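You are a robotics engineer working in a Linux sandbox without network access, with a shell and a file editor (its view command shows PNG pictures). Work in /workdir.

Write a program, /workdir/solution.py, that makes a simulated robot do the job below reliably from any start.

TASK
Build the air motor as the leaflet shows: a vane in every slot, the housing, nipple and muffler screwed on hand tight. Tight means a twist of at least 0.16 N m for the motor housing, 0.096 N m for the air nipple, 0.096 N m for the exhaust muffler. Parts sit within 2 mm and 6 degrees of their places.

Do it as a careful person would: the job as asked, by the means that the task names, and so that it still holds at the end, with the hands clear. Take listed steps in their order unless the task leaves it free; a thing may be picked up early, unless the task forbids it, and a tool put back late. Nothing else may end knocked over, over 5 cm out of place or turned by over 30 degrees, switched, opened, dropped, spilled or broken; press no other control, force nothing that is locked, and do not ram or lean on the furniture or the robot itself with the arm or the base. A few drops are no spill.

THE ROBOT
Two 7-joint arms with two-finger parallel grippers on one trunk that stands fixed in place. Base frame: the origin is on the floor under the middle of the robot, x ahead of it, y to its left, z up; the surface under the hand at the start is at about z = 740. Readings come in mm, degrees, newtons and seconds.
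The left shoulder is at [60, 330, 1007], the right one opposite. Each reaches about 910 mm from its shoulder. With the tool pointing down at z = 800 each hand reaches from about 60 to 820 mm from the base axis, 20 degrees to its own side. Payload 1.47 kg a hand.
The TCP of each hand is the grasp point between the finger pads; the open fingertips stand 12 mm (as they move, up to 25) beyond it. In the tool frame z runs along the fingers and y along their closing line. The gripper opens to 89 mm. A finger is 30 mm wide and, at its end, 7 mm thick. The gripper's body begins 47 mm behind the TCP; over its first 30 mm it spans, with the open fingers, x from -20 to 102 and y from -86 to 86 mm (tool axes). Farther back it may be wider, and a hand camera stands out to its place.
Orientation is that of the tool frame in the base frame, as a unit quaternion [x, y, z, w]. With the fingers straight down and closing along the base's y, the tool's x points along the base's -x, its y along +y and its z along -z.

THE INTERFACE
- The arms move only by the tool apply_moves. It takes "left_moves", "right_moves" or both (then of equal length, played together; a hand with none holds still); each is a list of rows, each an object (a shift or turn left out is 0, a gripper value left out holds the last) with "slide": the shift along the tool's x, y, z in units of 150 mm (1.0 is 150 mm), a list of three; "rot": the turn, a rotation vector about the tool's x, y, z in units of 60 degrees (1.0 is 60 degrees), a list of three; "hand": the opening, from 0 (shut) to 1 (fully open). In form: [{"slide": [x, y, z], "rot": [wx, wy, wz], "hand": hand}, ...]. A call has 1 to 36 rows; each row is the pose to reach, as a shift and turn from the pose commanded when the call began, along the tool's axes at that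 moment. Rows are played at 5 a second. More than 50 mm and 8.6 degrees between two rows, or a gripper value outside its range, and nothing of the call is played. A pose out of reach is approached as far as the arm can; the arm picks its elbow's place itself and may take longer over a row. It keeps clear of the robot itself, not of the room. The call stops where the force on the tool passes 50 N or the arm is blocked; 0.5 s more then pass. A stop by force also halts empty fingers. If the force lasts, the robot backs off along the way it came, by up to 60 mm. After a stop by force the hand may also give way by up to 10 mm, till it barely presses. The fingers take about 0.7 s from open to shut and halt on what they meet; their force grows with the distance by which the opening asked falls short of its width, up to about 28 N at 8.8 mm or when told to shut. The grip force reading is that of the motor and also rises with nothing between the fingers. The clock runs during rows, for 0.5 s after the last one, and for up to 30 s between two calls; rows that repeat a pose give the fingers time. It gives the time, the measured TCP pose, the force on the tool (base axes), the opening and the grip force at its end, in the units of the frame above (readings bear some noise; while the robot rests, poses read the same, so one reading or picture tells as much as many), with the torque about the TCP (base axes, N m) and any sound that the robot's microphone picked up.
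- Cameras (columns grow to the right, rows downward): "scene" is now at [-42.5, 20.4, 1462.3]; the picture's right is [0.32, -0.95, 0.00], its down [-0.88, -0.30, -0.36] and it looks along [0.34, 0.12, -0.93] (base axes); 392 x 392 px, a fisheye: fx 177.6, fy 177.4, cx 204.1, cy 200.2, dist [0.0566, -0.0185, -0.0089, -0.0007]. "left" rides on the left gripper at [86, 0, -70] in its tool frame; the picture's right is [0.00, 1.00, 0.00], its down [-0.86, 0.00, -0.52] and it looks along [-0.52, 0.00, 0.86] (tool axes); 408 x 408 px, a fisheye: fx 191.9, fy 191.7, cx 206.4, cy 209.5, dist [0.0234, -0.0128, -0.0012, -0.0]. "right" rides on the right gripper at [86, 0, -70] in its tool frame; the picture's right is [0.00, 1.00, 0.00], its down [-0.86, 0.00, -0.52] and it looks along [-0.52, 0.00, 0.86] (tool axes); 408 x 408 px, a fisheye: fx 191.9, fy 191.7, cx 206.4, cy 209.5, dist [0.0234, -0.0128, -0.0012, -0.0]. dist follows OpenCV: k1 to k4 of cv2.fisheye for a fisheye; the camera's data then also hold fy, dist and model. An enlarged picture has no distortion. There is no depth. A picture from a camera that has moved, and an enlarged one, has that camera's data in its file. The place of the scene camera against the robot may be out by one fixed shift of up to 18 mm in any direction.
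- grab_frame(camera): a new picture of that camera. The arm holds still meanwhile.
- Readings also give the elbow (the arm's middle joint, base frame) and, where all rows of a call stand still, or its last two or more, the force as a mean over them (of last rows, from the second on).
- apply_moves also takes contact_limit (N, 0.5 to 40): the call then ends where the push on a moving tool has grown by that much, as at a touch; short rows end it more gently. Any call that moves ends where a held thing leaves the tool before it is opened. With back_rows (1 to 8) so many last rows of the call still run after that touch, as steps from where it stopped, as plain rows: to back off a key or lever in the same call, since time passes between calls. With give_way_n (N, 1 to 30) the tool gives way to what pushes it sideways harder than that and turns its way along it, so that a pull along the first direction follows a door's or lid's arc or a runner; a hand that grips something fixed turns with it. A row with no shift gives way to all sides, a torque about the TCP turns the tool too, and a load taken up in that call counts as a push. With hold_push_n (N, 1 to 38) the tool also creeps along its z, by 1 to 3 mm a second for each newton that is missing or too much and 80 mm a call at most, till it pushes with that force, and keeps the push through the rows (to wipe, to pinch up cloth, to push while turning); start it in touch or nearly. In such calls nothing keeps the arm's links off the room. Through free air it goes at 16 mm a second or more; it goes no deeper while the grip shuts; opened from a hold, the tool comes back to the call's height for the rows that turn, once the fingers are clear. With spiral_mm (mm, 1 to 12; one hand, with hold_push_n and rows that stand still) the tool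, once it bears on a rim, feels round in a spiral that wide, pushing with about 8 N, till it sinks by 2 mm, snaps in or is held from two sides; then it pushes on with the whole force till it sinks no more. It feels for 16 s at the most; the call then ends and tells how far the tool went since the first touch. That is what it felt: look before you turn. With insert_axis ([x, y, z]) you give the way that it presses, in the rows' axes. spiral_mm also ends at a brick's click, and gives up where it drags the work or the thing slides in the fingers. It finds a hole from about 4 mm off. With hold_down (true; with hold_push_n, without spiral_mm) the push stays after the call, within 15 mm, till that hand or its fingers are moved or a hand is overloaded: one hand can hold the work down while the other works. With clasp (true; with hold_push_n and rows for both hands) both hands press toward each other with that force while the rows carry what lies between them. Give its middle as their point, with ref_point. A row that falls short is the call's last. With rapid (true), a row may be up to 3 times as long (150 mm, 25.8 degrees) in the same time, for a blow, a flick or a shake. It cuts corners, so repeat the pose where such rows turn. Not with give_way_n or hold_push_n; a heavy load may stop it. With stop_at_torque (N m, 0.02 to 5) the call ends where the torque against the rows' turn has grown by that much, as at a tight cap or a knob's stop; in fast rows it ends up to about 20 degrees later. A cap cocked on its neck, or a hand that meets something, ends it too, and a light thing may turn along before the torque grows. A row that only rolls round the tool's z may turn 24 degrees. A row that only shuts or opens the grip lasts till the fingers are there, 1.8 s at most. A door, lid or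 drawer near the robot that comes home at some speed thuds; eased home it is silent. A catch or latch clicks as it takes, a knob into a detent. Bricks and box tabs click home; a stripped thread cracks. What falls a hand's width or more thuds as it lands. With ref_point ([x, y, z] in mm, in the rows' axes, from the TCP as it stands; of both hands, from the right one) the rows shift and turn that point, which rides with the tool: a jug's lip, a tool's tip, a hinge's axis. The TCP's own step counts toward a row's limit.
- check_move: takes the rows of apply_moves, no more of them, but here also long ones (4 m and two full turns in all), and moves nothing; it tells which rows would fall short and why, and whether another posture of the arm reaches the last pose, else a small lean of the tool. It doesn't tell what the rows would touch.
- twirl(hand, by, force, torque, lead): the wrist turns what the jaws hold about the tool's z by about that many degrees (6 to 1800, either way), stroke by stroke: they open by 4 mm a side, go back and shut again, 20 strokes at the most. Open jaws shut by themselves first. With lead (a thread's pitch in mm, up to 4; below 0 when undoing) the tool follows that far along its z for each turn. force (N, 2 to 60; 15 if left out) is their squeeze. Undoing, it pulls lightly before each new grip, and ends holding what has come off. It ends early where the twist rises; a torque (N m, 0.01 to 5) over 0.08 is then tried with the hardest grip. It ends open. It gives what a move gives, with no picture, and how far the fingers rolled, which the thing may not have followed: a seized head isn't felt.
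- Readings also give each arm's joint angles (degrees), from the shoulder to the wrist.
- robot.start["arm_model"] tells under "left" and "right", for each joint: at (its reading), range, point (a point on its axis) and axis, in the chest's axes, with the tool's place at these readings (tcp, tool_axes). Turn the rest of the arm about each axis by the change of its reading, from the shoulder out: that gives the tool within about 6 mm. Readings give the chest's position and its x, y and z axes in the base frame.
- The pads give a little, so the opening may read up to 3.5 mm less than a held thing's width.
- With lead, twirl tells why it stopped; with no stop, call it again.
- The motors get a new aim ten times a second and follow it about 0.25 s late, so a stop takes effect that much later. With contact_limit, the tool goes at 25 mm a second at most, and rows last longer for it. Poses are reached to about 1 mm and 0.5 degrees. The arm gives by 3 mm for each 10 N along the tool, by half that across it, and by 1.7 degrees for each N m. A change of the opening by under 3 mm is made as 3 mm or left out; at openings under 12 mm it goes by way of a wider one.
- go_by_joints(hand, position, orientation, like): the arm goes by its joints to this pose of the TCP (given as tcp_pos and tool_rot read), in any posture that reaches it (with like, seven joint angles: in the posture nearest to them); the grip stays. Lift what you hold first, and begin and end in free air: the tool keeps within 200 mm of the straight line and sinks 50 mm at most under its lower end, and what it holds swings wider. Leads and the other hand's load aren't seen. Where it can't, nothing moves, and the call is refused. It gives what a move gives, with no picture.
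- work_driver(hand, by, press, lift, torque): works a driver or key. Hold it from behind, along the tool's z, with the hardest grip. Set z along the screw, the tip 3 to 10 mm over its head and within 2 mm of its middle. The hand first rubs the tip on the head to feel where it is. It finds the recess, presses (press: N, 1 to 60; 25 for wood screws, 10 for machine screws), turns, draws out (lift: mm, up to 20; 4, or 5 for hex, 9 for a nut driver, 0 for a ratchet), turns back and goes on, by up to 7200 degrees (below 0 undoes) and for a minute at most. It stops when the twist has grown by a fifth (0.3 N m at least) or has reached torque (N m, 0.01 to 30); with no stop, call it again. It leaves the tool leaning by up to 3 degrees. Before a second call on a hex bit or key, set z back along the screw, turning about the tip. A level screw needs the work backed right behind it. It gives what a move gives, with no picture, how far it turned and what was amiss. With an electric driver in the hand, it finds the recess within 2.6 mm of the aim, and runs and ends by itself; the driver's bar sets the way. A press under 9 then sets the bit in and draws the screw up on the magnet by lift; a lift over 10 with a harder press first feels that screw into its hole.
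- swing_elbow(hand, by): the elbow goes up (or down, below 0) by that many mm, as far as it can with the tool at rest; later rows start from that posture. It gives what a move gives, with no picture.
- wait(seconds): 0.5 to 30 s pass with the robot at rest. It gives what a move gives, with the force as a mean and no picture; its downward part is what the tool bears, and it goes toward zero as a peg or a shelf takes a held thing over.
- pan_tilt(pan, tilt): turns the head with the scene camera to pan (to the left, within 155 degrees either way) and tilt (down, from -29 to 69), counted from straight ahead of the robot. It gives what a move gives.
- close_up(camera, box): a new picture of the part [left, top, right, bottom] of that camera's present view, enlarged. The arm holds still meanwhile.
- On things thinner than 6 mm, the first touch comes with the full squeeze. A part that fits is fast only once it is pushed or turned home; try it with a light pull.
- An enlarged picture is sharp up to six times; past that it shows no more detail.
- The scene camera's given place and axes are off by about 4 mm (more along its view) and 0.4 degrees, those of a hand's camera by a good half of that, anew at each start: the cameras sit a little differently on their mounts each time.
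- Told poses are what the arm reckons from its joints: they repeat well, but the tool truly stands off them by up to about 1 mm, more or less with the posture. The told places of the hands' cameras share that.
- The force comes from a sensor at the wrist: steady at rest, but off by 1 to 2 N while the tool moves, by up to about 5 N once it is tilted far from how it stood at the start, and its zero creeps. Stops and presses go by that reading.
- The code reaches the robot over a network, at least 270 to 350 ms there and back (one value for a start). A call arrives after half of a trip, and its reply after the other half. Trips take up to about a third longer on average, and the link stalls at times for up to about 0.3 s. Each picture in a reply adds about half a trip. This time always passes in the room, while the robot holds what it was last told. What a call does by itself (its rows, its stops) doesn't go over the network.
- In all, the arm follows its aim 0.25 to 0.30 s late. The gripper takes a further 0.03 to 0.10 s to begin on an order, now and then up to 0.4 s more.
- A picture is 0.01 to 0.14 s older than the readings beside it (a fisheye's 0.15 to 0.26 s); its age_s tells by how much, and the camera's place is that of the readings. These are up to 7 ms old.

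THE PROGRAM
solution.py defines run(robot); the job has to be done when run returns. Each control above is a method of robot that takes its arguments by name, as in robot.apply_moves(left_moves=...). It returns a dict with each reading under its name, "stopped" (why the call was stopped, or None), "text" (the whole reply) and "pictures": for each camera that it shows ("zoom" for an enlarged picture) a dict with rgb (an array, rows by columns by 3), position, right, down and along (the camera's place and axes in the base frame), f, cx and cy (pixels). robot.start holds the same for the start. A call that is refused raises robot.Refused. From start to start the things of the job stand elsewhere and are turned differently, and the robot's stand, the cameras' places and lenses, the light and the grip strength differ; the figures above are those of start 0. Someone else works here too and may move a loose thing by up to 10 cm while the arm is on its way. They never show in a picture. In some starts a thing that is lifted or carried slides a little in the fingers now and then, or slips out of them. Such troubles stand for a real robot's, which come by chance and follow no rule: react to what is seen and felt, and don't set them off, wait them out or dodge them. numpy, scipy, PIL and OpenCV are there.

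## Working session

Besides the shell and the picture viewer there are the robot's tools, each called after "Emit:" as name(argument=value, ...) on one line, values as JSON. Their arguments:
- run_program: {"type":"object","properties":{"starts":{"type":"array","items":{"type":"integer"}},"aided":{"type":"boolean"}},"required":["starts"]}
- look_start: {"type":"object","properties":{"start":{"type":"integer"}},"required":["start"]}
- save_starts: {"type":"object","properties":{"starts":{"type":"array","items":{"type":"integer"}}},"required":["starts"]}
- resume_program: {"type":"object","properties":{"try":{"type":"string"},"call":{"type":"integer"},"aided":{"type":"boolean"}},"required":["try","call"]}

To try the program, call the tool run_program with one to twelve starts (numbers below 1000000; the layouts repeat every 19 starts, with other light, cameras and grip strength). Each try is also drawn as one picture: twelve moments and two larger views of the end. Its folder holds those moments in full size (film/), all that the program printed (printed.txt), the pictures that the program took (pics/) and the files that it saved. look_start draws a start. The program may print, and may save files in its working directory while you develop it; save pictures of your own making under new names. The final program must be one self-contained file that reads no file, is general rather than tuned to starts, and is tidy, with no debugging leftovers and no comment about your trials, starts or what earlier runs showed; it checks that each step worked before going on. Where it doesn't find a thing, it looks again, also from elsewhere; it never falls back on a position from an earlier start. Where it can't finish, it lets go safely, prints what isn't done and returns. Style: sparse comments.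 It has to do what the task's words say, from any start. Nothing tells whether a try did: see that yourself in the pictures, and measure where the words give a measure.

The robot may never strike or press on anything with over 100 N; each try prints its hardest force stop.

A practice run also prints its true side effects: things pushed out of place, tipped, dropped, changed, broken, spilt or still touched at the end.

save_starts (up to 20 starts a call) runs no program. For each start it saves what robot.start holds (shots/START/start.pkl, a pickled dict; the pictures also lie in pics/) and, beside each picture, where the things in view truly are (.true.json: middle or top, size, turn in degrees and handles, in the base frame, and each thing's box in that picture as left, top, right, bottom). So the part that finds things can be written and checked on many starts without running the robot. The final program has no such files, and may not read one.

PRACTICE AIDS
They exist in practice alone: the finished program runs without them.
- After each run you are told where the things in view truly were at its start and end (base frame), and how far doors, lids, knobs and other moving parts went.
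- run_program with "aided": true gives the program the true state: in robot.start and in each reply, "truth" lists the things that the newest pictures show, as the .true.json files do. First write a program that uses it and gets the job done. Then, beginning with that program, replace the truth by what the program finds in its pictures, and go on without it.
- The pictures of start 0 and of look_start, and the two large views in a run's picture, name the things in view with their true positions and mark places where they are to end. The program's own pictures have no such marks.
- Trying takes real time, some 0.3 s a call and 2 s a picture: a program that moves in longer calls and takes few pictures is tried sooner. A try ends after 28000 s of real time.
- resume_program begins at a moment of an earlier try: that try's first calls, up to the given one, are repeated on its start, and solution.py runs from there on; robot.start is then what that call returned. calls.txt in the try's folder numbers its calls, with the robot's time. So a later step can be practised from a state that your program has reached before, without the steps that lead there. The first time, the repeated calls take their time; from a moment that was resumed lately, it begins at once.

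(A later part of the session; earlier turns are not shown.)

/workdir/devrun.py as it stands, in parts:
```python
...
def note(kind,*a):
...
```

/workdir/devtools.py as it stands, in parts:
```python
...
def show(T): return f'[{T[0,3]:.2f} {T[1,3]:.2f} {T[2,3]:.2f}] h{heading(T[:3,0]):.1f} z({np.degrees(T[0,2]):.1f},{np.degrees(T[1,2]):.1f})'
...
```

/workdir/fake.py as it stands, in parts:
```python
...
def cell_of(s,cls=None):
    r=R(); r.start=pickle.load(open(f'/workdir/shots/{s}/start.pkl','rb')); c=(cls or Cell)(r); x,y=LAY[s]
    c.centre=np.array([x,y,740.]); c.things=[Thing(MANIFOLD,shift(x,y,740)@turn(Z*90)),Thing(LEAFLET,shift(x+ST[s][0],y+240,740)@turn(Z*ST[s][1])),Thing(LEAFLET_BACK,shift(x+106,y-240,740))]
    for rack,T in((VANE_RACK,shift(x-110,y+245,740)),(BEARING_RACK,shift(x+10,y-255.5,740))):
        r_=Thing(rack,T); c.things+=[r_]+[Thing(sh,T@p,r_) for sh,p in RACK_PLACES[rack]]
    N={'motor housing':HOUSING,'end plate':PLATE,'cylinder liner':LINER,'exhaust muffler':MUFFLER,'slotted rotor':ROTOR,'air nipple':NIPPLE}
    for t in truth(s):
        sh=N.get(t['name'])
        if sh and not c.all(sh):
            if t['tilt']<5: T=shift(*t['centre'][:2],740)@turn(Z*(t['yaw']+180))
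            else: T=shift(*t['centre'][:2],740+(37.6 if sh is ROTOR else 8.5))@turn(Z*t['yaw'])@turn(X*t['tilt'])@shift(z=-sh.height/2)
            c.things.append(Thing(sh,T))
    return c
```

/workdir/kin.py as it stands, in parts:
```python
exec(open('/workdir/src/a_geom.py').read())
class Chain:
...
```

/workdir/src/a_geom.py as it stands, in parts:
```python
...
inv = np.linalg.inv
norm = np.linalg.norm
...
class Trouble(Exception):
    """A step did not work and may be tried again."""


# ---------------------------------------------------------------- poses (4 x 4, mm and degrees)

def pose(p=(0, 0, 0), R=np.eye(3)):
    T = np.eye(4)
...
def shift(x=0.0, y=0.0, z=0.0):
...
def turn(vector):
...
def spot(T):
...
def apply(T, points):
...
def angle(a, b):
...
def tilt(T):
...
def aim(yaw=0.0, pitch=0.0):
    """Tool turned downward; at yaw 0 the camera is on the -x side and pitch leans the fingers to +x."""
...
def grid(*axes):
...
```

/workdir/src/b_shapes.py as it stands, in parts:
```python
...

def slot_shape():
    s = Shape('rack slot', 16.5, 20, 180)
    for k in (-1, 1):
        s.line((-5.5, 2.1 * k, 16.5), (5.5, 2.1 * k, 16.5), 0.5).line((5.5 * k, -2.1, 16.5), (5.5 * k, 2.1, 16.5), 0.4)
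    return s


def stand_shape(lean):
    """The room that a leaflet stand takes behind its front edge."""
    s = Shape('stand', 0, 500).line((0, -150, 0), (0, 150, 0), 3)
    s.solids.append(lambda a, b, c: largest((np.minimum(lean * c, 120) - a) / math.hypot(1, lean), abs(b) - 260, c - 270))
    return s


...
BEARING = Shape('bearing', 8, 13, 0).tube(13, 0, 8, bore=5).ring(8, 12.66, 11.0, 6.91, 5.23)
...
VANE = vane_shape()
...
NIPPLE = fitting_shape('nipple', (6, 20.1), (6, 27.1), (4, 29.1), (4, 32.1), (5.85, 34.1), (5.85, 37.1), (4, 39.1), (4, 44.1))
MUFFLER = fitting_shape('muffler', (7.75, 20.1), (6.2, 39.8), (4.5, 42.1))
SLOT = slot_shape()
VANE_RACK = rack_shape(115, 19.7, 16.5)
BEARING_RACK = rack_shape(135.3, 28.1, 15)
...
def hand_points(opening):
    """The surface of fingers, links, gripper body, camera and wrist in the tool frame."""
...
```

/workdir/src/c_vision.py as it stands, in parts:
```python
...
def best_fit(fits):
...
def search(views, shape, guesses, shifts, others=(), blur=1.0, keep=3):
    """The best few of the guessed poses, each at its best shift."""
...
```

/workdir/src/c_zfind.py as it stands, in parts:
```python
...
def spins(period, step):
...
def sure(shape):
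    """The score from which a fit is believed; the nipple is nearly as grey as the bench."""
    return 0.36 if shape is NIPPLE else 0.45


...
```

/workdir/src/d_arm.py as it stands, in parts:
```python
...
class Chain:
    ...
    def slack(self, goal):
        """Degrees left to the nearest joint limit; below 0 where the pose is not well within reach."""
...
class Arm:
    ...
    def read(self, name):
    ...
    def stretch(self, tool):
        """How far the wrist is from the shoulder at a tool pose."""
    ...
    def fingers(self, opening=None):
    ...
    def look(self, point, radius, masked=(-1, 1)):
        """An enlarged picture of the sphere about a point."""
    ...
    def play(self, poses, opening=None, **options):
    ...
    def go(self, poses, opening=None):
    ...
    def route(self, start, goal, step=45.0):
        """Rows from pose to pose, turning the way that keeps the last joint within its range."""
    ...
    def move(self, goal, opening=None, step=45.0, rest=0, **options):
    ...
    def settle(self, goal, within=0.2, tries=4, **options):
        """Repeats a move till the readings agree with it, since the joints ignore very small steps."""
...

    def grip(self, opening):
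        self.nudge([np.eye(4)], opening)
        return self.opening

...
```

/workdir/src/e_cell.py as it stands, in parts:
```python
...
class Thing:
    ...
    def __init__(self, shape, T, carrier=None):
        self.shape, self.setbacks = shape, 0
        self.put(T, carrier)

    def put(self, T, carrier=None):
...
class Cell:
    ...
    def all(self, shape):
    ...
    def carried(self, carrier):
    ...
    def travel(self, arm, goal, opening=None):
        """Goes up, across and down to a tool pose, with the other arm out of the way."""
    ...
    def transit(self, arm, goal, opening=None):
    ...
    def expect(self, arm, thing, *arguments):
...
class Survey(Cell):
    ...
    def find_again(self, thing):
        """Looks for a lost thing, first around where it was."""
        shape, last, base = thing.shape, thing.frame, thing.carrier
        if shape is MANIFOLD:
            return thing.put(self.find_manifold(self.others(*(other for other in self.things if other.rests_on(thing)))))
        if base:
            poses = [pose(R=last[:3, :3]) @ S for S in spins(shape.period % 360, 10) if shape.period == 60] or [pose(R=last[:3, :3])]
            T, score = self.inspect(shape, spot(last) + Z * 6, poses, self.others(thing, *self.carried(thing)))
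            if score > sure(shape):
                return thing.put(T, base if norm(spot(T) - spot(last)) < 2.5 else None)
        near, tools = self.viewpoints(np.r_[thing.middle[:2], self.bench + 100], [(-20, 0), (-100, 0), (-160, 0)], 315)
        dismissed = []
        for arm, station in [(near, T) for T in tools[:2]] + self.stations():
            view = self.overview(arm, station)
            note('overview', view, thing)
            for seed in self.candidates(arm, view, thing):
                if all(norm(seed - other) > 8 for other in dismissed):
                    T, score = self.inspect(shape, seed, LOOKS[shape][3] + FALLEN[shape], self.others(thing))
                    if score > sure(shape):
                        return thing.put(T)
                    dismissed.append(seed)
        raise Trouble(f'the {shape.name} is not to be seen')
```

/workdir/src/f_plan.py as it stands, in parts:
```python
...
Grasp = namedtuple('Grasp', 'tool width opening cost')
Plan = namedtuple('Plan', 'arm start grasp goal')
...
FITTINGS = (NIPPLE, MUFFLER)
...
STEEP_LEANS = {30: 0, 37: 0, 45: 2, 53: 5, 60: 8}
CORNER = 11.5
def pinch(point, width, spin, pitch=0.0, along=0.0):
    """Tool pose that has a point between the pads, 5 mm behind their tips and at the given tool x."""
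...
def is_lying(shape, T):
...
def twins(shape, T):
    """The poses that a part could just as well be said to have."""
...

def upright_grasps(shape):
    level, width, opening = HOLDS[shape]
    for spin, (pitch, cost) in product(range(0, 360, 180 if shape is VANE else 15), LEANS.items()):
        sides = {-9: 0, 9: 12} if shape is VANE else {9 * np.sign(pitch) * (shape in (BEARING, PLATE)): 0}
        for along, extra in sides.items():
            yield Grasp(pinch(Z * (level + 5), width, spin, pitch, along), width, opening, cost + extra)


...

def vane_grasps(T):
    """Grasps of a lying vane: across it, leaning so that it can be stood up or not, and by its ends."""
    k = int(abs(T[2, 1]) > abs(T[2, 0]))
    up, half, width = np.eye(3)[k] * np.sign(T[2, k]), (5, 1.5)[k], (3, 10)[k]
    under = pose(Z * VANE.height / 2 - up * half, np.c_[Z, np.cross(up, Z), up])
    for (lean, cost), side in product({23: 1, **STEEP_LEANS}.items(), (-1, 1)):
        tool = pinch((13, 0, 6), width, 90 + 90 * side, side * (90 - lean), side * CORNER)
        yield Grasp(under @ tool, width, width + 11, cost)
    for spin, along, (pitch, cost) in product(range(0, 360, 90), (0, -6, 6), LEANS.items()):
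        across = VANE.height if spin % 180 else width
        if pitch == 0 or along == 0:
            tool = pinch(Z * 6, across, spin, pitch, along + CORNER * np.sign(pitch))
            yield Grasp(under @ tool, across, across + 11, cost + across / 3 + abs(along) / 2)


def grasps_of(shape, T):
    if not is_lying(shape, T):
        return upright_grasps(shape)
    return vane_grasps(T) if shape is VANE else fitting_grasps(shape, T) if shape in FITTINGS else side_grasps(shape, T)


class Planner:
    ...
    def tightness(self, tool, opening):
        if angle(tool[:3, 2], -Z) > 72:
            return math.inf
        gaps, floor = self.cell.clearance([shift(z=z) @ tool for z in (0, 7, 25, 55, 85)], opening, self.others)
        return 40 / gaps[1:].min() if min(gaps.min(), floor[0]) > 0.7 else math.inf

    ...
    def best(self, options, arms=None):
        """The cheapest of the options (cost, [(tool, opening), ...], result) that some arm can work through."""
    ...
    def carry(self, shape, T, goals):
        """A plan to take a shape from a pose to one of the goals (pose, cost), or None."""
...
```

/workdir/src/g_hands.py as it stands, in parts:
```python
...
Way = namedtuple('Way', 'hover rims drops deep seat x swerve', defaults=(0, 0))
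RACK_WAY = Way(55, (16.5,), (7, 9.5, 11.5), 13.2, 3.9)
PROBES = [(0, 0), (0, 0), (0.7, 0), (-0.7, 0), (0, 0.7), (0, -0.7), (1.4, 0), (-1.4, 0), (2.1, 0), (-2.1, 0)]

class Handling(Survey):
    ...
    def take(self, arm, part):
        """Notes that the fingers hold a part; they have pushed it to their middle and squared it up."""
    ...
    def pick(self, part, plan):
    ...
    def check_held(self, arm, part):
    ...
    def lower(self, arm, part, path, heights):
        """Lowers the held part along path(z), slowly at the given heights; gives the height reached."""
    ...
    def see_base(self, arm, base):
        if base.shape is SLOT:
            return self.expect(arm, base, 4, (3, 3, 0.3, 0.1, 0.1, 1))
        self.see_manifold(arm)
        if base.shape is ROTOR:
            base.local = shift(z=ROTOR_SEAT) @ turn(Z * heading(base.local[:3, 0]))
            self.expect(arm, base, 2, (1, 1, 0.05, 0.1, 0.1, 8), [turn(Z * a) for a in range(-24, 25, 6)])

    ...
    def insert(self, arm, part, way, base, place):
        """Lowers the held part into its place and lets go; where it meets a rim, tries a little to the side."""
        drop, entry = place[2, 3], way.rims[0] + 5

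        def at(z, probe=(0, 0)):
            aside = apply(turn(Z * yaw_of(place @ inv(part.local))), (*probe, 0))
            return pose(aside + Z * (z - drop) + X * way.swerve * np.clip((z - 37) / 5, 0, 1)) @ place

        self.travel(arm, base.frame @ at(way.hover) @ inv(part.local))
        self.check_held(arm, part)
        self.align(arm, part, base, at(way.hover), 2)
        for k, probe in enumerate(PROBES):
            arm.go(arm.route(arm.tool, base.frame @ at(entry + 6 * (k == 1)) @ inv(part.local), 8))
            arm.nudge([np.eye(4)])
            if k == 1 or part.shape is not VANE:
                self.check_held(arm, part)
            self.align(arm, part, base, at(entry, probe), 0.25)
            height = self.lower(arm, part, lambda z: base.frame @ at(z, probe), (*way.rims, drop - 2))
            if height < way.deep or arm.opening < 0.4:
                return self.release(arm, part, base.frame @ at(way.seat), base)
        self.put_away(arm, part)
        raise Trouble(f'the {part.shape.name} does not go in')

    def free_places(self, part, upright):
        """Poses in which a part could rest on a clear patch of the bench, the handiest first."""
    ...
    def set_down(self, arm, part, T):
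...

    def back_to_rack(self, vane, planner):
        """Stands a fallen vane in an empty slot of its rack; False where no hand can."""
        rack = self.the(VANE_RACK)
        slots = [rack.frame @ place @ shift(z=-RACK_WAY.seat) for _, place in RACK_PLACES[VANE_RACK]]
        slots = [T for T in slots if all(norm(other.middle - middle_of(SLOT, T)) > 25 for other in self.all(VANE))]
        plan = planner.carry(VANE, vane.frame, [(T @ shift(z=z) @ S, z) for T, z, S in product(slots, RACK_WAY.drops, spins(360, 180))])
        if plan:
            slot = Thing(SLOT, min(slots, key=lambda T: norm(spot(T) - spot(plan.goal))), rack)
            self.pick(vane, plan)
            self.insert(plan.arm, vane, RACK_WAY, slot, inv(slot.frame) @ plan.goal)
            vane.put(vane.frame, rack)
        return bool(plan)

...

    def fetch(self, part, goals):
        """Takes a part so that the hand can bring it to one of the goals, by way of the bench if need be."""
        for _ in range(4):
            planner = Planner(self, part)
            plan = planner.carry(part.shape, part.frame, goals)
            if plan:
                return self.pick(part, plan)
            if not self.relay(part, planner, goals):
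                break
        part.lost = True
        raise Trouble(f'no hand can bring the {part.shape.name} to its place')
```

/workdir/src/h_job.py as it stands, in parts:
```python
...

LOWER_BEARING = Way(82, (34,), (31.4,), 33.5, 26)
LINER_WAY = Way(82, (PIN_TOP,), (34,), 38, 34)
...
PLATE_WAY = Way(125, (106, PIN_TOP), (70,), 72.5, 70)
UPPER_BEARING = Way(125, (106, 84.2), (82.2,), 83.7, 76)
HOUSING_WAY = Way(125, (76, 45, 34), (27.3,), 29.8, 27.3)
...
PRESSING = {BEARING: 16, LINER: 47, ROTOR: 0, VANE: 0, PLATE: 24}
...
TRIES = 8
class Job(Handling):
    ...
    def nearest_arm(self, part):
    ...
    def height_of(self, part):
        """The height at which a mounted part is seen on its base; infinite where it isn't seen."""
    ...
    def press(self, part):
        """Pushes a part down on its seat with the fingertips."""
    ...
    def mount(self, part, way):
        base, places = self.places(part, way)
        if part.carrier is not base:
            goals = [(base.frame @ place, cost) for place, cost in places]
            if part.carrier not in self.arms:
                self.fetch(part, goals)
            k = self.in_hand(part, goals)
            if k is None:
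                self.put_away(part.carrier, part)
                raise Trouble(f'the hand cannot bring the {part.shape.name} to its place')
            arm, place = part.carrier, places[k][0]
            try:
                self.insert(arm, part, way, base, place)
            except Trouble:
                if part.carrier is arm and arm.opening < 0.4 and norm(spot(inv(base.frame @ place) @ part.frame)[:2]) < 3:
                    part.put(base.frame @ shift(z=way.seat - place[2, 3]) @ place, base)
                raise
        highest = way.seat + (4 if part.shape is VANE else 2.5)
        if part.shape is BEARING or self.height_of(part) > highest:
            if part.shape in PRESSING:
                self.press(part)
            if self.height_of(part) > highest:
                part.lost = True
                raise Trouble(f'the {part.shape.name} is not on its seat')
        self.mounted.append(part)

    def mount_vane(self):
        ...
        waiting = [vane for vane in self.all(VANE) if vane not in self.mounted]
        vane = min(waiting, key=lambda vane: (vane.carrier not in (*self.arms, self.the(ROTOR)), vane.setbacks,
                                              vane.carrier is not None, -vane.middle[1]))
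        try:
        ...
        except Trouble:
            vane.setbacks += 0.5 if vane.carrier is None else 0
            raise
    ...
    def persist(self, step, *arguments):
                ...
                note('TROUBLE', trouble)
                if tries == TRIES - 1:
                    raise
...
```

```bash
cd /workdir && python3 - <<'E'
def sub(f,a,b,n=1):
    f='/workdir/'+f
    s=open(f).read(); assert s.count(a)>=1,(f,a); open(f,'w').write(s.replace(a,b) if n==0 else s.replace(a,b,n))
def cut(f,a,b,new=''):
    f='/workdir/'+f
    s=open(f).read(); i=s.index(a); j=s.index(b,i); open(f,'w').write(s[:i]+new+s[j:])
cut('src/b_shapes.py','def slot_shape','def stand_shape')
sub('src/b_shapes.py','SLOT = slot_shape()\n','')
cut('src/f_plan.py','def vane_grasps','def grasps_of','''def underside(T):
    """A frame under the middle of a lying vane with x along it and z up, and the vane's width as it lies."""
    k = int(abs(T[2, 1]) > abs(T[2, 0]))
    up = np.eye(3)[k] * np.sign(T[2, k])
    return pose(Z * VANE.height / 2 - up * (5, 1.5)[k], np.c_[Z, np.cross(up, Z), up]), (3, 10)[k]


def vane_grasps(T):
    """Grasps of a lying vane across it or by its ends; one that lies on its edge can be stood up as well."""
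    under, width = underside(T)
    for (lean, cost), k in product(STEEP_LEANS.items(), (-1, 1) if width < 5 else ()):
        yield Grasp(under @ pinch((12, 0, 6), width, 90 + 90 * k, k * lean, k * CORNER), width, 14, cost)
    for spin, along in product(range(0, 360, 90), (0, -4, 4, -10, 10)):
        across = VANE.height if spin % 180 else width
        if across < 20 or abs(along) < 5:
            yield Grasp(under @ pinch(Z * 6, across, spin, 0, along), across, across + 10, across + abs(along))


def passing_grasp(T):
    """The grasp of a flat vane that leaves its top end free for the other hand."""
    under, width = underside(T)
    return Grasp(under @ pinch(Z * 6, width, 0, 0, -13), width, width + 10, 0)


''')
sub('src/f_plan.py','''        for along, extra in sides.items():
            yield Grasp(pinch(Z * (level + 5), width, spin, pitch, along), width, opening, cost + extra)
''','''        for (along, extra), higher in product(sides.items(), (0, 1.5) if shape is BEARING and tilt(T) > 5 else (0,)):
            yield Grasp(pinch(Z * (level + higher + 5), width, spin, pitch, along), width, opening, cost + extra + 30 * higher)
''')
sub('src/f_plan.py','def upright_grasps(shape):','def upright_grasps(shape, T):')
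sub('src/f_plan.py','return upright_grasps(shape)','return upright_grasps(shape, T)')
sub('src/f_plan.py',"""        if angle(tool[:3, 2], -Z) > 72:""","""        if angle(tool[:3, 2], -Z) > 65:""")
f='src/g_hands.py'
sub(f,"RACK_WAY = Way(55, (16.5,), (7, 9.5, 11.5), 13.2, 3.9)\n","MEETING = (430, 0, 960)\n")
sub(f,'''        if base.shape is SLOT:
            return self.expect(arm, base, 4, (3, 3, 0.3, 0.1, 0.1, 1))
''','')
sub(f,'''            height = self.lower(arm, part, lambda z: base.frame @ at(z, probe), (*way.rims, drop - 2))
            if height < way.deep or arm.opening < 0.4:
''','''            path, heights = lambda z: base.frame @ at(z, probe), (*way.rims, drop - 2)
            height = self.lower(arm, part, path, heights)
            for _ in way.rims if part.shape is not VANE else ():
                before = height
                if height > way.deep:
                    arm.wiggle()
                    height = self.lower(arm, part, path, heights)
                if height > before - 2:
                    break
            if height < way.deep + 0.6 * min(k, 2) or arm.opening < 0.4:
''')
sub('src/d_arm.py','''    def grip(self''','''    def wiggle(self):
        """Circles by a hair while bearing down lightly, so that a part slides in over its chamfer."""
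        steps = [turn(Z * 72 * k) @ shift(0.8, 0, -1 - k / 8) for k in range(10)] + [shift(z=-1.5)]
        self.play([pose(spot(S)) @ self.tool for S in steps])

    def grip(self''')
cut(f,'    def back_to_rack','    def fetch','''    def meeting(self, giver, held, taker, grasp):
        """Where a vane can pass from hand to hand: the giver's pose and the taker's grasp of it, or None."""
        for yaw, pitch, flip in product((0, 25, -25, 50, -50), (45, 60, 30), spins(360, 180)):
            tool = pose(MEETING) @ aim(yaw - 90 * giver.sign, pitch)
            other = tool @ inv(held.tool) @ flip @ grasp.tool
            if giver.chain.slack(tool) > 10 and all(taker.chain.slack(other @ shift(z=z)) > 10 for z in (0, -60)):
                return tool, flip @ grasp.tool
        return None

    def hand_over(self, vane, planner, goals):
        """One hand picks a flat vane up and offers its end to the other; False where that cannot be done."""
        offers = [(start, passing_grasp(start)) for start in twins(VANE, vane.frame)]
        for giver, taker in sorted((self.arms, self.arms[::-1]), key=lambda pair: pair[0].stretch(pose(vane.middle) @ aim())):
            _, offer = planner.best(((0, [(shift(z=1.5) @ start @ held.tool, held.opening)], (start, held))
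                                     for start, held in offers), [giver])
            _, grasp = planner.best(((grasp.cost + cost, [(goal @ grasp.tool, grasp.width + 8)], grasp)
                                     for grasp in upright_grasps(VANE, np.eye(4)) for goal, cost in goals), [taker])
            meeting = offer and grasp and self.meeting(giver, offer[1], taker, grasp)
            if meeting:
                self.pick(vane, Plan(giver, *offer, vane.frame))
                self.travel(giver, meeting[0])
                self.check_held(giver, vane)
                self.take_over(vane, taker, meeting[1])
                return True
        return False

    def take_over(self, vane, arm, hold):
        giver, views = vane.carrier, []
        self.transit(arm, vane.frame @ shift(z=60) @ hold, 18)
        for y in (-30, 30):
            arm.move(vane.frame @ shift(0, y, 45) @ hold, step=25, rest=2)
            views.append(arm.look(vane.middle, 32))
        others = [giver.fingers()]
        starts = search(views, VANE, [vane.frame], grid(*[np.arange(-5, 5.1)] * 3), others, 0.5)
        T, score = best_fit([fit(views, VANE, T, (2, 2, 2, 1, 1, 1), others, 1.2) for T in starts] + [(None, 0)])
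        note('inspect', views, vane, T, score, others)
        if score < sure(VANE):
            vane.lost = True
            raise Trouble('the vane is not seen in the other hand')
        vane.put(T, giver)
        near, tool = T @ shift(z=22) @ hold, T @ hold
        arm.move(near, step=20, rest=1)
        arm.settle(near, 0.5)
        arm.play(arm.route(near, tool, 3) + [tool], contact_limit=4)
        arm.settle(tool, 0.4, 2, contact_limit=4)
        width = arm.grip(0)
        note('grip', arm, tool, width)
        if 1 < width < 5:
            self.take(arm, vane)
            giver.grip(24)
        else:
            arm.grip(18)
            arm.move(T @ shift(z=60) @ hold, step=10)
            raise Trouble('the fingers missed the vane')
        giver.go(giver.route(giver.tool, giver.tool @ shift(z=-60), 10))

    def relay(self, part, planner, goals):
        """Brings a part to where it can be taken better; False where no hand can."""
        shape = part.shape
        places = list(self.free_places(part, shape not in (VANE, *FITTINGS)))
        for T in places if shape is not VANE else ():
            plan = planner.carry(shape, part.frame, [(T, 0)])
            if plan and planner.carry(shape, T, goals):
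                break
        else:
            plan = planner.carry(shape, part.frame, [(T, k / 6) for k, T in enumerate(places) if norm(spot(T) - part.middle) > 50])
        if plan:
            self.pick(part, plan)
            self.set_down(plan.arm, part, plan.goal)
            if is_lying(shape, plan.start) and shape not in FITTINGS:
                part.lost = True
                self.find_again(part)
        return bool(plan)

''')
sub(f,'''            if not self.relay(part, planner, goals):''','''            if part.shape is VANE and is_lying(VANE, part.frame) and self.hand_over(part, planner, goals):
                return None
            if not self.relay(part, planner, goals):''')
f='src/h_job.py'
sub(f,"(31.4,), 33.5, 26)","(31.4,), 32.1, 26)")
sub(f,"(82.2,), 83.7, 76)","(82.2,), 82.4, 76)")
sub(f,'''        if part.shape is BEARING or self.height_of(part) > highest:
            if part.shape in PRESSING:
                self.press(part)
            if self.height_of(part) > highest:
                part.lost = True
                raise Trouble(f'the {part.shape.name} is not on its seat')
''','''        height = self.height_of(part)
        if highest < height < math.inf and part.shape in PRESSING:
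            self.press(part)
            height = self.height_of(part)
        if height > highest:
            part.lost = True
            raise Trouble(f'the {part.shape.name} is not on its seat')
''')
sub(f,"(4 if part.shape is VANE else 2.5)","{VANE: 4, BEARING: 1.5}.get(part.shape, 2.5)")
sub('src/c_zfind.py',"return 0.36 if shape is NIPPLE else 0.45","return {NIPPLE: 0.36, BEARING: 0.58}.get(shape, 0.45)")
sub('src/e_cell.py','''            poses = [pose(R=last[:3, :3]) @ S for S in spins(shape.period % 360, 10) if shape.period == 60] or [pose(R=last[:3, :3])]
''','''            turns = spins(60 * (shape.period == 60), 10)
            leans = [np.eye(4)] + [S @ turn(X * 14) @ inv(S) for S in spins(360, 45)]
            poses = [lean @ pose(R=last[:3, :3]) @ S for lean, S in product(leans, turns)]
''')
sub('src/e_cell.py',"base if norm(spot(T) - spot(last)) < 2.5 else None)","base if norm(spot(T) - spot(last)) < 2.5 and tilt(T) < 5 else None)")
sub('src/e_cell.py','''        raise Trouble(f'the {shape.name} is not to be seen')
''','''        thing.setbacks += 1
        raise (Trouble if thing.setbacks < 2 else Impasse)(f'the {shape.name} is not to be seen')
''')
sub('src/a_geom.py','''may be tried again."""
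''','''may be tried again."""


class Impasse(Trouble):
    """There is no use in trying again."""
''')
sub(f,"if tries == TRIES - 1:","if tries == TRIES - 1 or isinstance(trouble, Impasse):")
sub(f,"vane.setbacks += 0.5 if vane.carrier is None else 0","vane.put_off += vane.carrier is None and not self.carried(self.nearest_arm(vane))")
sub(f,"vane.setbacks,","vane.put_off // 2,")
sub(f,"vane.put_off += vane.carrier is None and not self.carried(self.nearest_arm(vane))","vane.put_off += vane.carrier is None")
sub('src/e_cell.py',"self.shape, self.setbacks = shape, 0","self.shape, self.put_off, self.vain_searches = shape, 0, 0")
sub('src/e_cell.py',"thing.setbacks","thing.vain_searches",0)
E
cat > t13.py <<'E'
from fake import *
c=cell_of(8,Job)
T=shift(500,200,741.5)@turn(X*90); held=passing_grasp(T); print(show(T@held.tool)); print(apply(inv(held.tool),[(0,0,0),(0,0,35.6)]))
for giver,taker in (c.arms,c.arms[::-1]):
    for g in list(upright_grasps(VANE,np.eye(4)))[:10]:
        m=c.meeting(giver,held,taker,g)
        if m:
            V=m[0]@inv(held.tool); B=V@m[1]
            gap=np.min(norm(apply(m[0],hand_points(10))[:,None]-apply(B,hand_points(18))[None],axis=2))
            print(giver.side,g.cost,show(m[0]),round(giver.chain.slack(m[0])),show(B),round(taker.chain.slack(B)),round(gap,1))
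        else: print(giver.side,g.cost,None)
E
python3 t13.py
```

```text
[500.00 195.20 766.01] h90.0 z(0.0,-0.0)
[[  4.8    0.    24.51]
 [-30.8    0.    24.51]]
left 0 [430.00 0.00 960.00] h90.0 z(0.0,-40.5) 47 [439.00 -50.81 976.14] h0.0 z(-0.0,40.5) 46 5.8
left 12 [430.00 0.00 960.00] h90.0 z(0.0,-40.5) 47 [421.00 -50.81 976.14] h0.0 z(-0.0,40.5) 43 5.8
left 8 [430.00 0.00 960.00] h90.0 z(0.0,-40.5) 47 [443.78 -48.69 974.02] h10.7 z(-14.8,39.1) 60 2.9
left 20 [430.00 0.00 960.00] h90.0 z(0.0,-40.5) 47 [426.39 -51.98 977.32] h10.7 z(-14.8,39.1) 57 5.5
left 8 [430.00 0.00 960.00] h90.0 z(0.0,-40.5) 47 [433.61 -51.98 977.32] h-10.7 z(14.8,39.1) 35 5.5
left 20 [430.00 0.00 960.00] h90.0 z(0.0,-40.5) 47 [416.22 -48.69 974.02] h-10.7 z(14.8,39.1) 32 2.9
left 20 [430.00 0.00 960.00] h90.0 z(0.0,-40.5) 47 [447.62 -45.77 971.10] h22.2 z(-28.6,35.1) 76 1.5
left 32 [430.00 0.00 960.00] h90.0 z(0.0,-40.5) 47 [432.03 -52.13 977.46] h22.2 z(-28.6,35.1) 73 5.0
left 20 [430.00 0.00 960.00] h90.0 z(0.0,-40.5) 47 [427.97 -52.13 977.46] h-22.2 z(28.6,35.1) 23 5.0
left 32 [430.00 0.00 960.00] h90.0 z(0.0,-40.5) 47 [412.38 -45.77 971.10] h-22.2 z(28.6,35.1) 20 1.5
right 0 [430.00 0.00 960.00] h-90.0 z(0.0,40.5) 48 [439.00 50.81 976.14] h-0.0 z(-0.0,-40.5) 46 5.8
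right 12 [430.00 0.00 960.00] h-90.0 z(0.0,40.5) 48 [421.00 50.81 976.14] h-0.0 z(-0.0,-40.5) 43 5.8
right 8 [430.00 0.00 960.00] h-90.0 z(0.0,40.5) 48 [443.78 48.69 974.02] h-10.7 z(-14.8,-39.1) 60 2.9
right 20 [430.00 0.00 960.00] h-90.0 z(0.0,40.5) 48 [426.39 51.98 977.32] h-10.7 z(-14.8,-39.1) 57 5.5
right 8 [430.00 0.00 960.00] h-90.0 z(0.0,40.5) 48 [433.61 51.98 977.32] h10.7 z(14.8,-39.1) 35 5.5
right 20 [430.00 0.00 960.00] h-90.0 z(0.0,40.5) 48 [416.22 48.69 974.02] h10.7 z(14.8,-39.1) 32 2.9
right 20 [430.00 0.00 960.00] h-90.0 z(0.0,40.5) 48 [447.62 45.77 971.10] h-22.2 z(-28.6,-35.1) 76 1.5
right 32 [430.00 0.00 960.00] h-90.0 z(0.0,40.5) 48 [432.03 52.13 977.46] h-22.2 z(-28.6,-35.1) 72 5.0
right 20 [430.00 0.00 960.00] h-90.0 z(0.0,40.5) 48 [427.97 52.13 977.46] h22.2 z(28.6,-35.1) 23 5.0
right 32 [430.00 0.00 960.00] h-90.0 z(0.0,40.5) 48 [412.38 45.77 971.10] h22.2 z(28.6,-35.1) 20 1.5
```

```bash
cd /workdir && ls && wc -l src/* && cat src/a_geom.py src/b_shapes.py
```

```text
__pycache__
cal.py
dev.py
devrun.py
devtools.py
fake.py
full.py
kin.py
layouts.py
lib0.py
mont.py
old
par.sh
pics
runs
shots
solution.py
src
start0
t1.py
t10.py
t11.py
t12.py
t13.py
t2.py
t3.py
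t4.py
t5.py
t6.py
t7.py
t8.py
t9.py
   83 src/a_geom.py
  191 src/b_shapes.py
  182 src/c_vision.py
  116 src/c_zfind.py
  197 src/d_arm.py
  295 src/e_cell.py
  142 src/f_plan.py
  257 src/g_hands.py
  264 src/h_job.py
 1727 total
"""Builds the air motor with two arms, guided by edge models of the parts in the hand cameras."""
import math
from collections import namedtuple
from contextlib import suppress
from functools import cached_property, lru_cache, reduce
from itertools import product

import cv2
import numpy as np
from scipy.spatial.transform import Rotation

inv = np.linalg.inv
norm = np.linalg.norm
X, Y, Z = np.eye(3)


class Trouble(Exception):
    """A step did not work and may be tried again."""


class Impasse(Trouble):
    """There is no use in trying again."""


# ---------------------------------------------------------------- poses (4 x 4, mm and degrees)

def pose(p=(0, 0, 0), R=np.eye(3)):
    T = np.eye(4)
    T[:3, :3], T[:3, 3] = R, p
    return T


def shift(x=0.0, y=0.0, z=0.0):
    return pose((x, y, z))


def turn(vector):
    return pose(R=cv2.Rodrigues(np.radians(np.asarray(vector, float)))[0])


def turn_of(T):
    return Rotation.from_matrix(T[:3, :3]).as_rotvec(degrees=True)


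def spot(T):
    return T[:3, 3]


def apply(T, points):
    return np.asarray(points, float) @ T[:3, :3].T + spot(T)


def unit(v):
    return v / (norm(v, axis=-1, keepdims=True) + 1e-12)


def angle(a, b):
    return math.degrees(math.acos(np.clip(unit(a) @ unit(b), -1, 1)))


def heading(v):
    return math.degrees(math.atan2(v[1], v[0]))


def tilt(T):
    return angle(T[:3, 2], Z)


def wrap(degrees, period=360):
    return (degrees + period / 2) % period - period / 2


def aim(yaw=0.0, pitch=0.0):
    """Tool turned downward; at yaw 0 the camera is on the -x side and pitch leans the fingers to +x."""
    return turn(Z * yaw) @ turn(Y * (180 - pitch))


def yaw_of(tool):
    return heading(tool[:3, 1]) - 90


def grid(*axes):
    return np.stack(np.meshgrid(*axes, indexing='ij'), -1).reshape(-1, len(axes))


# ---------------------------------------------------------------- shapes

def largest(*values):
    return reduce(np.maximum, values)


class Shape:
    """A thing in its own frame: solids for sight lines and clearance, edges for finding it in pictures."""

    def __init__(self, name, height=0.0, radius=0.0, period=360):
        self.name, self.height, self.radius, self.period = name, height, radius, period
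        self.solids, self.flanks, self.edges = [], [], []

    def tube(self, r, z0, z1, bore=-99, x=0.0, bore_x=0.0, outlined=True):
        self.solids.append(lambda a, b, c: largest(np.hypot(a - x, b) - r, bore - np.hypot(a - bore_x, b), z0 - c, c - z1))
        if outlined:
            self.flanks.append((x, r, z0, r, z1))
        return self

    def lathe(self, *profile):
        radii, levels = zip(*profile)
        self.solids.append(lambda a, b, c: largest(np.hypot(a, b) - np.interp(c, levels, radii), levels[0] - c, c - levels[-1]))
        self.flanks += [(0, *low, *high) for low, high in zip(profile, profile[1:])]
        for r, z in profile:
            self.ring(z, r)
        return self

    def block(self, xs, ys, zs):
        self.solids.append(lambda a, b, c: largest(xs[0] - a, a - xs[1], ys[0] - b, b - ys[1], zs[0] - c, c - zs[1]))
        return self

    def hexagon(self, across, z0, z1, levels):
        self.solids.append(lambda a, b, c: largest(np.maximum(abs(b), abs(a) * 0.866 + abs(b) * 0.5) - across / 2,
                                                   z0 - c, c - z1))
        corners = [turn(Z * 60 * k)[:3, 0] * across / math.sqrt(3) for k in range(7)]
        for a, b in zip(corners, corners[1:]):
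            for z in levels:
                self.line(a + Z * z, b + Z * z)
            self.line(a + Z * z0, a + Z * z1)
        return self

    def ring(self, z, *radii, x=0.0):
        for r in radii:
            a = np.linspace(0, 2 * np.pi, int(14 + 3 * r), endpoint=False)
            self.edges.append(np.c_[x + r * np.cos(a), r * np.sin(a), z + 0 * a, -np.sin(a), np.cos(a), 0 * a])
        return self

    def line(self, a, b, step=1.3):
        self.edges.append(line(a, b, step))
        return self

    def distance(self, points):
        return reduce(np.minimum, [solid(*np.moveaxis(points, -1, 0)) for solid in self.solids])

    def outline(self, eye):
        """Points and directions of all edges, with the flanks of round solids as seen from eye."""
        rows = list(self.edges)
        for x, r0, z0, r1, z1 in self.flanks:
            d = eye - X * x
            lean = (r0 + (r1 - r0) * (d[2] - z0) / (z1 - z0)) / (norm(d[:2]) + 1e-6)
            for side in (-1, 1) if abs(lean) < 0.9 else ():
                out = turn(Z * (heading(d) + side * math.degrees(math.acos(lean))))[:3, 0]
                rows.append(line(X * x + out * r0 + Z * z0, X * x + out * r1 + Z * z1, 1.3 + r0 / 25))
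        return np.vstack(rows)


def line(a, b, step):
    a, b = np.array(a, float), np.array(b, float)
    n = max(1, int(norm(b - a) / step))
    along = (np.arange(n)[:, None] + 1) / (n + 1)
    return np.c_[a + along * (b - a), np.tile(unit(b - a), (n, 1))]


# Heights above the manifold's foot; its x axis points to the dowel pin and the red IN port.
DECK, BOSS, ROTOR_SEAT, PIN_TOP, PIN_X, PORT_X = 22.0, 34.0, 26.6, 74.8, 24.65, 66.15


def manifold_shape():
    s = Shape('manifold', BOSS, 86).block((-82, 82), (-33, 33), (0, DECK))
    s.tube(29, DECK, BOSS, bore=13.1, outlined=False).tube(1.9, BOSS, PIN_TOP, x=PIN_X)
    s.ring(BOSS - 0.35, 28.62, 14.2)
    for k in (-1, 1):
        s.ring(DECK, 13.15, 7.9, x=k * PORT_X)
        s.line((-77, k * 32.85, DECK), (77, k * 32.85, DECK), 2.5).line((k * 81.9, -28, DECK), (k * 81.9, 28, DECK), 2.5)
    return s


def rotor_shape():
    s = Shape('rotor', 79.4, 20, 60).tube(5, 0, 7.6, outlined=False).tube(20, 7.6, 43.2).tube(4.95, 43.2, 78.3)
    s.ring(79.4, 3.6).ring(7.6, 19.7)
    for k in range(6):
        T = turn(Z * 60 * k)
        s.line(*apply(T, [(8.83, -2.05, 43.2), (8.83, 2.05, 43.2)]), 1.0)
        for y in (-2.05, 2.05):
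            s.line(*apply(T, [(8.83, y, 43.2), (19.6, y, 43.2)]), 1.0)
        a = np.radians(np.linspace(10, 50, 8) + 60 * k)
        s.edges.append(np.c_[19.7 * np.cos(a), 19.7 * np.sin(a), 43.2 + 0 * a, -np.sin(a), np.cos(a), 0 * a])
    return s


def vane_shape():
    s = Shape('vane', 35.6, 5.2, 180).block((-5, 5), (-1.5, 1.5), (0, 35.6))
    for k, z in product((-1, 1), (0, 35.6)):
        s.line((-5, 1.5 * k, z), (5, 1.5 * k, z), 0.9).line((5 * k, -1.5, z), (5 * k, 1.5, z), 0.5)
    for x, y in product((-5, 5), (-1.5, 1.5)):
        s.line((x, y, 0), (x, y, 35.6))
    return s


def fitting_shape(name, *top):
    s = Shape(name, top[-1][1], 10, 60).lathe((5.1, 0), (6.2, 1.2), (6.2, 8.8)).lathe(*top)
    return s.hexagon(17.05, 8.8, 20.1, (9.67, 19.35))


def rack_shape(long, wide, high):
    s = Shape('rack', high, long + 5, 180).block((-wide, wide), (-long, long), (0, high))
    for k in (-1, 1):
        s.line((k * wide, -long, high), (k * wide, long, high), 4).line((-wide, k * long, high), (wide, k * long, high))
    return s


def stand_shape(lean):
    """The room that a leaflet stand takes behind its front edge."""
    s = Shape('stand', 0, 500).line((0, -150, 0), (0, 150, 0), 3)
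    s.solids.append(lambda a, b, c: largest((np.minimum(lean * c, 120) - a) / math.hypot(1, lean), abs(b) - 260, c - 270))
    return s


MANIFOLD = manifold_shape()
BEARING = Shape('bearing', 8, 13, 0).tube(13, 0, 8, bore=5).ring(8, 12.66, 11.0, 6.91, 5.23)
LINER = (Shape('liner', 36, 28.9).tube(28.85, 0, 36, bore=23.5, bore_x=-3.04)
         .ring(36, 28.85).ring(36, 23.5, x=-3.04).ring(36, 2.63, x=PIN_X).ring(0, 28.85))
ROTOR = rotor_shape()
VANE = vane_shape()
PLATE = (Shape('end plate', 14.2, 28.9).tube(28.8, 0, 6, bore=5.4, outlined=False)
         .tube(17, 6, 13.4, bore=13.1).tube(16.2, 13, 14.2, bore=14, outlined=False)
         .ring(6, 28.52, 5.9).ring(14.2, 16.13, 14.09).ring(6, 2.68, x=PIN_X))
HOUSING = (Shape('housing', 68.6, 32.4, 60).tube(32.35, 0, 56).hexagon(44.6, 56, 68.6, (68.6,))
           .ring(68.6, 6.47).ring(55.5, 32.35).ring(0, 32.35))
NIPPLE = fitting_shape('nipple', (6, 20.1), (6, 27.1), (4, 29.1), (4, 32.1), (5.85, 34.1), (5.85, 37.1), (4, 39.1), (4, 44.1))
MUFFLER = fitting_shape('muffler', (7.75, 20.1), (6.2, 39.8), (4.5, 42.1))
VANE_RACK = rack_shape(115, 19.7, 16.5)
BEARING_RACK = rack_shape(135.3, 28.1, 15)
RACK_PLACES = {VANE_RACK: [(VANE, shift(y=y, z=3.9)) for y in range(-90, 91, 36)],
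               BEARING_RACK: [(BEARING, shift(y=y, z=24)) for y in (42.5, -13.5)]}
LEAFLET = stand_shape(0.24)
LEAFLET_BACK = stand_shape(0.8)


def tip(opening):
    """How far the fingertips stand beyond the TCP."""
    return math.sqrt(55 ** 2 - (opening / 2 - 9.03) ** 2) - 29.84


def open_fingers_shape():
    s = Shape('fingers')
    for k in (-1, 1):
        s.line((-13.5, 44.06 * k, -16), (-13.5, 44.06 * k, 6)).line((-9, 44.06 * k, 10), (9, 44.06 * k, 10))
        s.line((17.5, 50.44 * k, -6), (17.5, 50.44 * k, 5)).line((9.5, 57.3 * k, -17), (9.5, 57.3 * k, -5))
        s.line((16.2, 46.2 * k, 9.35), (16.2, 49.9 * k, 9.35), 0.4)
    return s


OPEN_FINGERS = open_fingers_shape()


@lru_cache(maxsize=None)
def fingers_shape(opening):
    s, h, end = Shape('fingers', 0, 110), opening / 2, tip(opening)
    s.solids.append(lambda a, b, c: largest(np.hypot(np.maximum(abs(a) - 12, 0), np.maximum(c - end + 5, 0)) - 5,
                                            h - abs(b), abs(b) - h - 6))
    s.solids.append(lambda a, b, c: largest(abs(a) - 9.5, h + 5 - abs(b), abs(b) - h - 13, c - end + 8))
    return s


@lru_cache(maxsize=None)
def hand_points(opening):
    """The surface of fingers, links, gripper body, camera and wrist in the tool frame."""
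    h, end, span = opening / 2, tip(opening), np.linspace
    corner = [(k * (11.5 + 5 * math.cos(a)), end - 5 + 5 * math.sin(a)) for k in (-1, 1) for a in span(0, np.pi / 2, 5)]
    plate = np.r_[corner, grid(span(-9, 9, 7), [end]), grid(span(-16.5, 16.5, 11), end - span(5, 38, 11))]
    side = np.vstack([np.insert(plate, 1, y, 1) for y in (h, h + 6)]
                     + [grid(span(-9.5, 9.5, 5), [h + 13], end - span(8, 40, 9)),
                        grid(span(-18, 18, 4), span(h, h + 20, 4), [end - 40]),
                        grid(span(-18, 18, 4), span(8, 57 + 0.33 * opening, 9), [-24, -38])])
    a = span(0, 2 * np.pi, 24, endpoint=False)
    wrist = [np.c_[48 * np.cos(a), 48 * np.sin(a), z + 0 * a] for z in span(-110, -290, 8)]
    return np.vstack([side, side * [1, -1, 1], grid(span(-21, 21, 5), span(-55, 55, 11), [-47, -75, -100]),
                      grid(span(30, 103, 7), span(-25, 25, 5), [-47, -75, -100]), *wrist])
```

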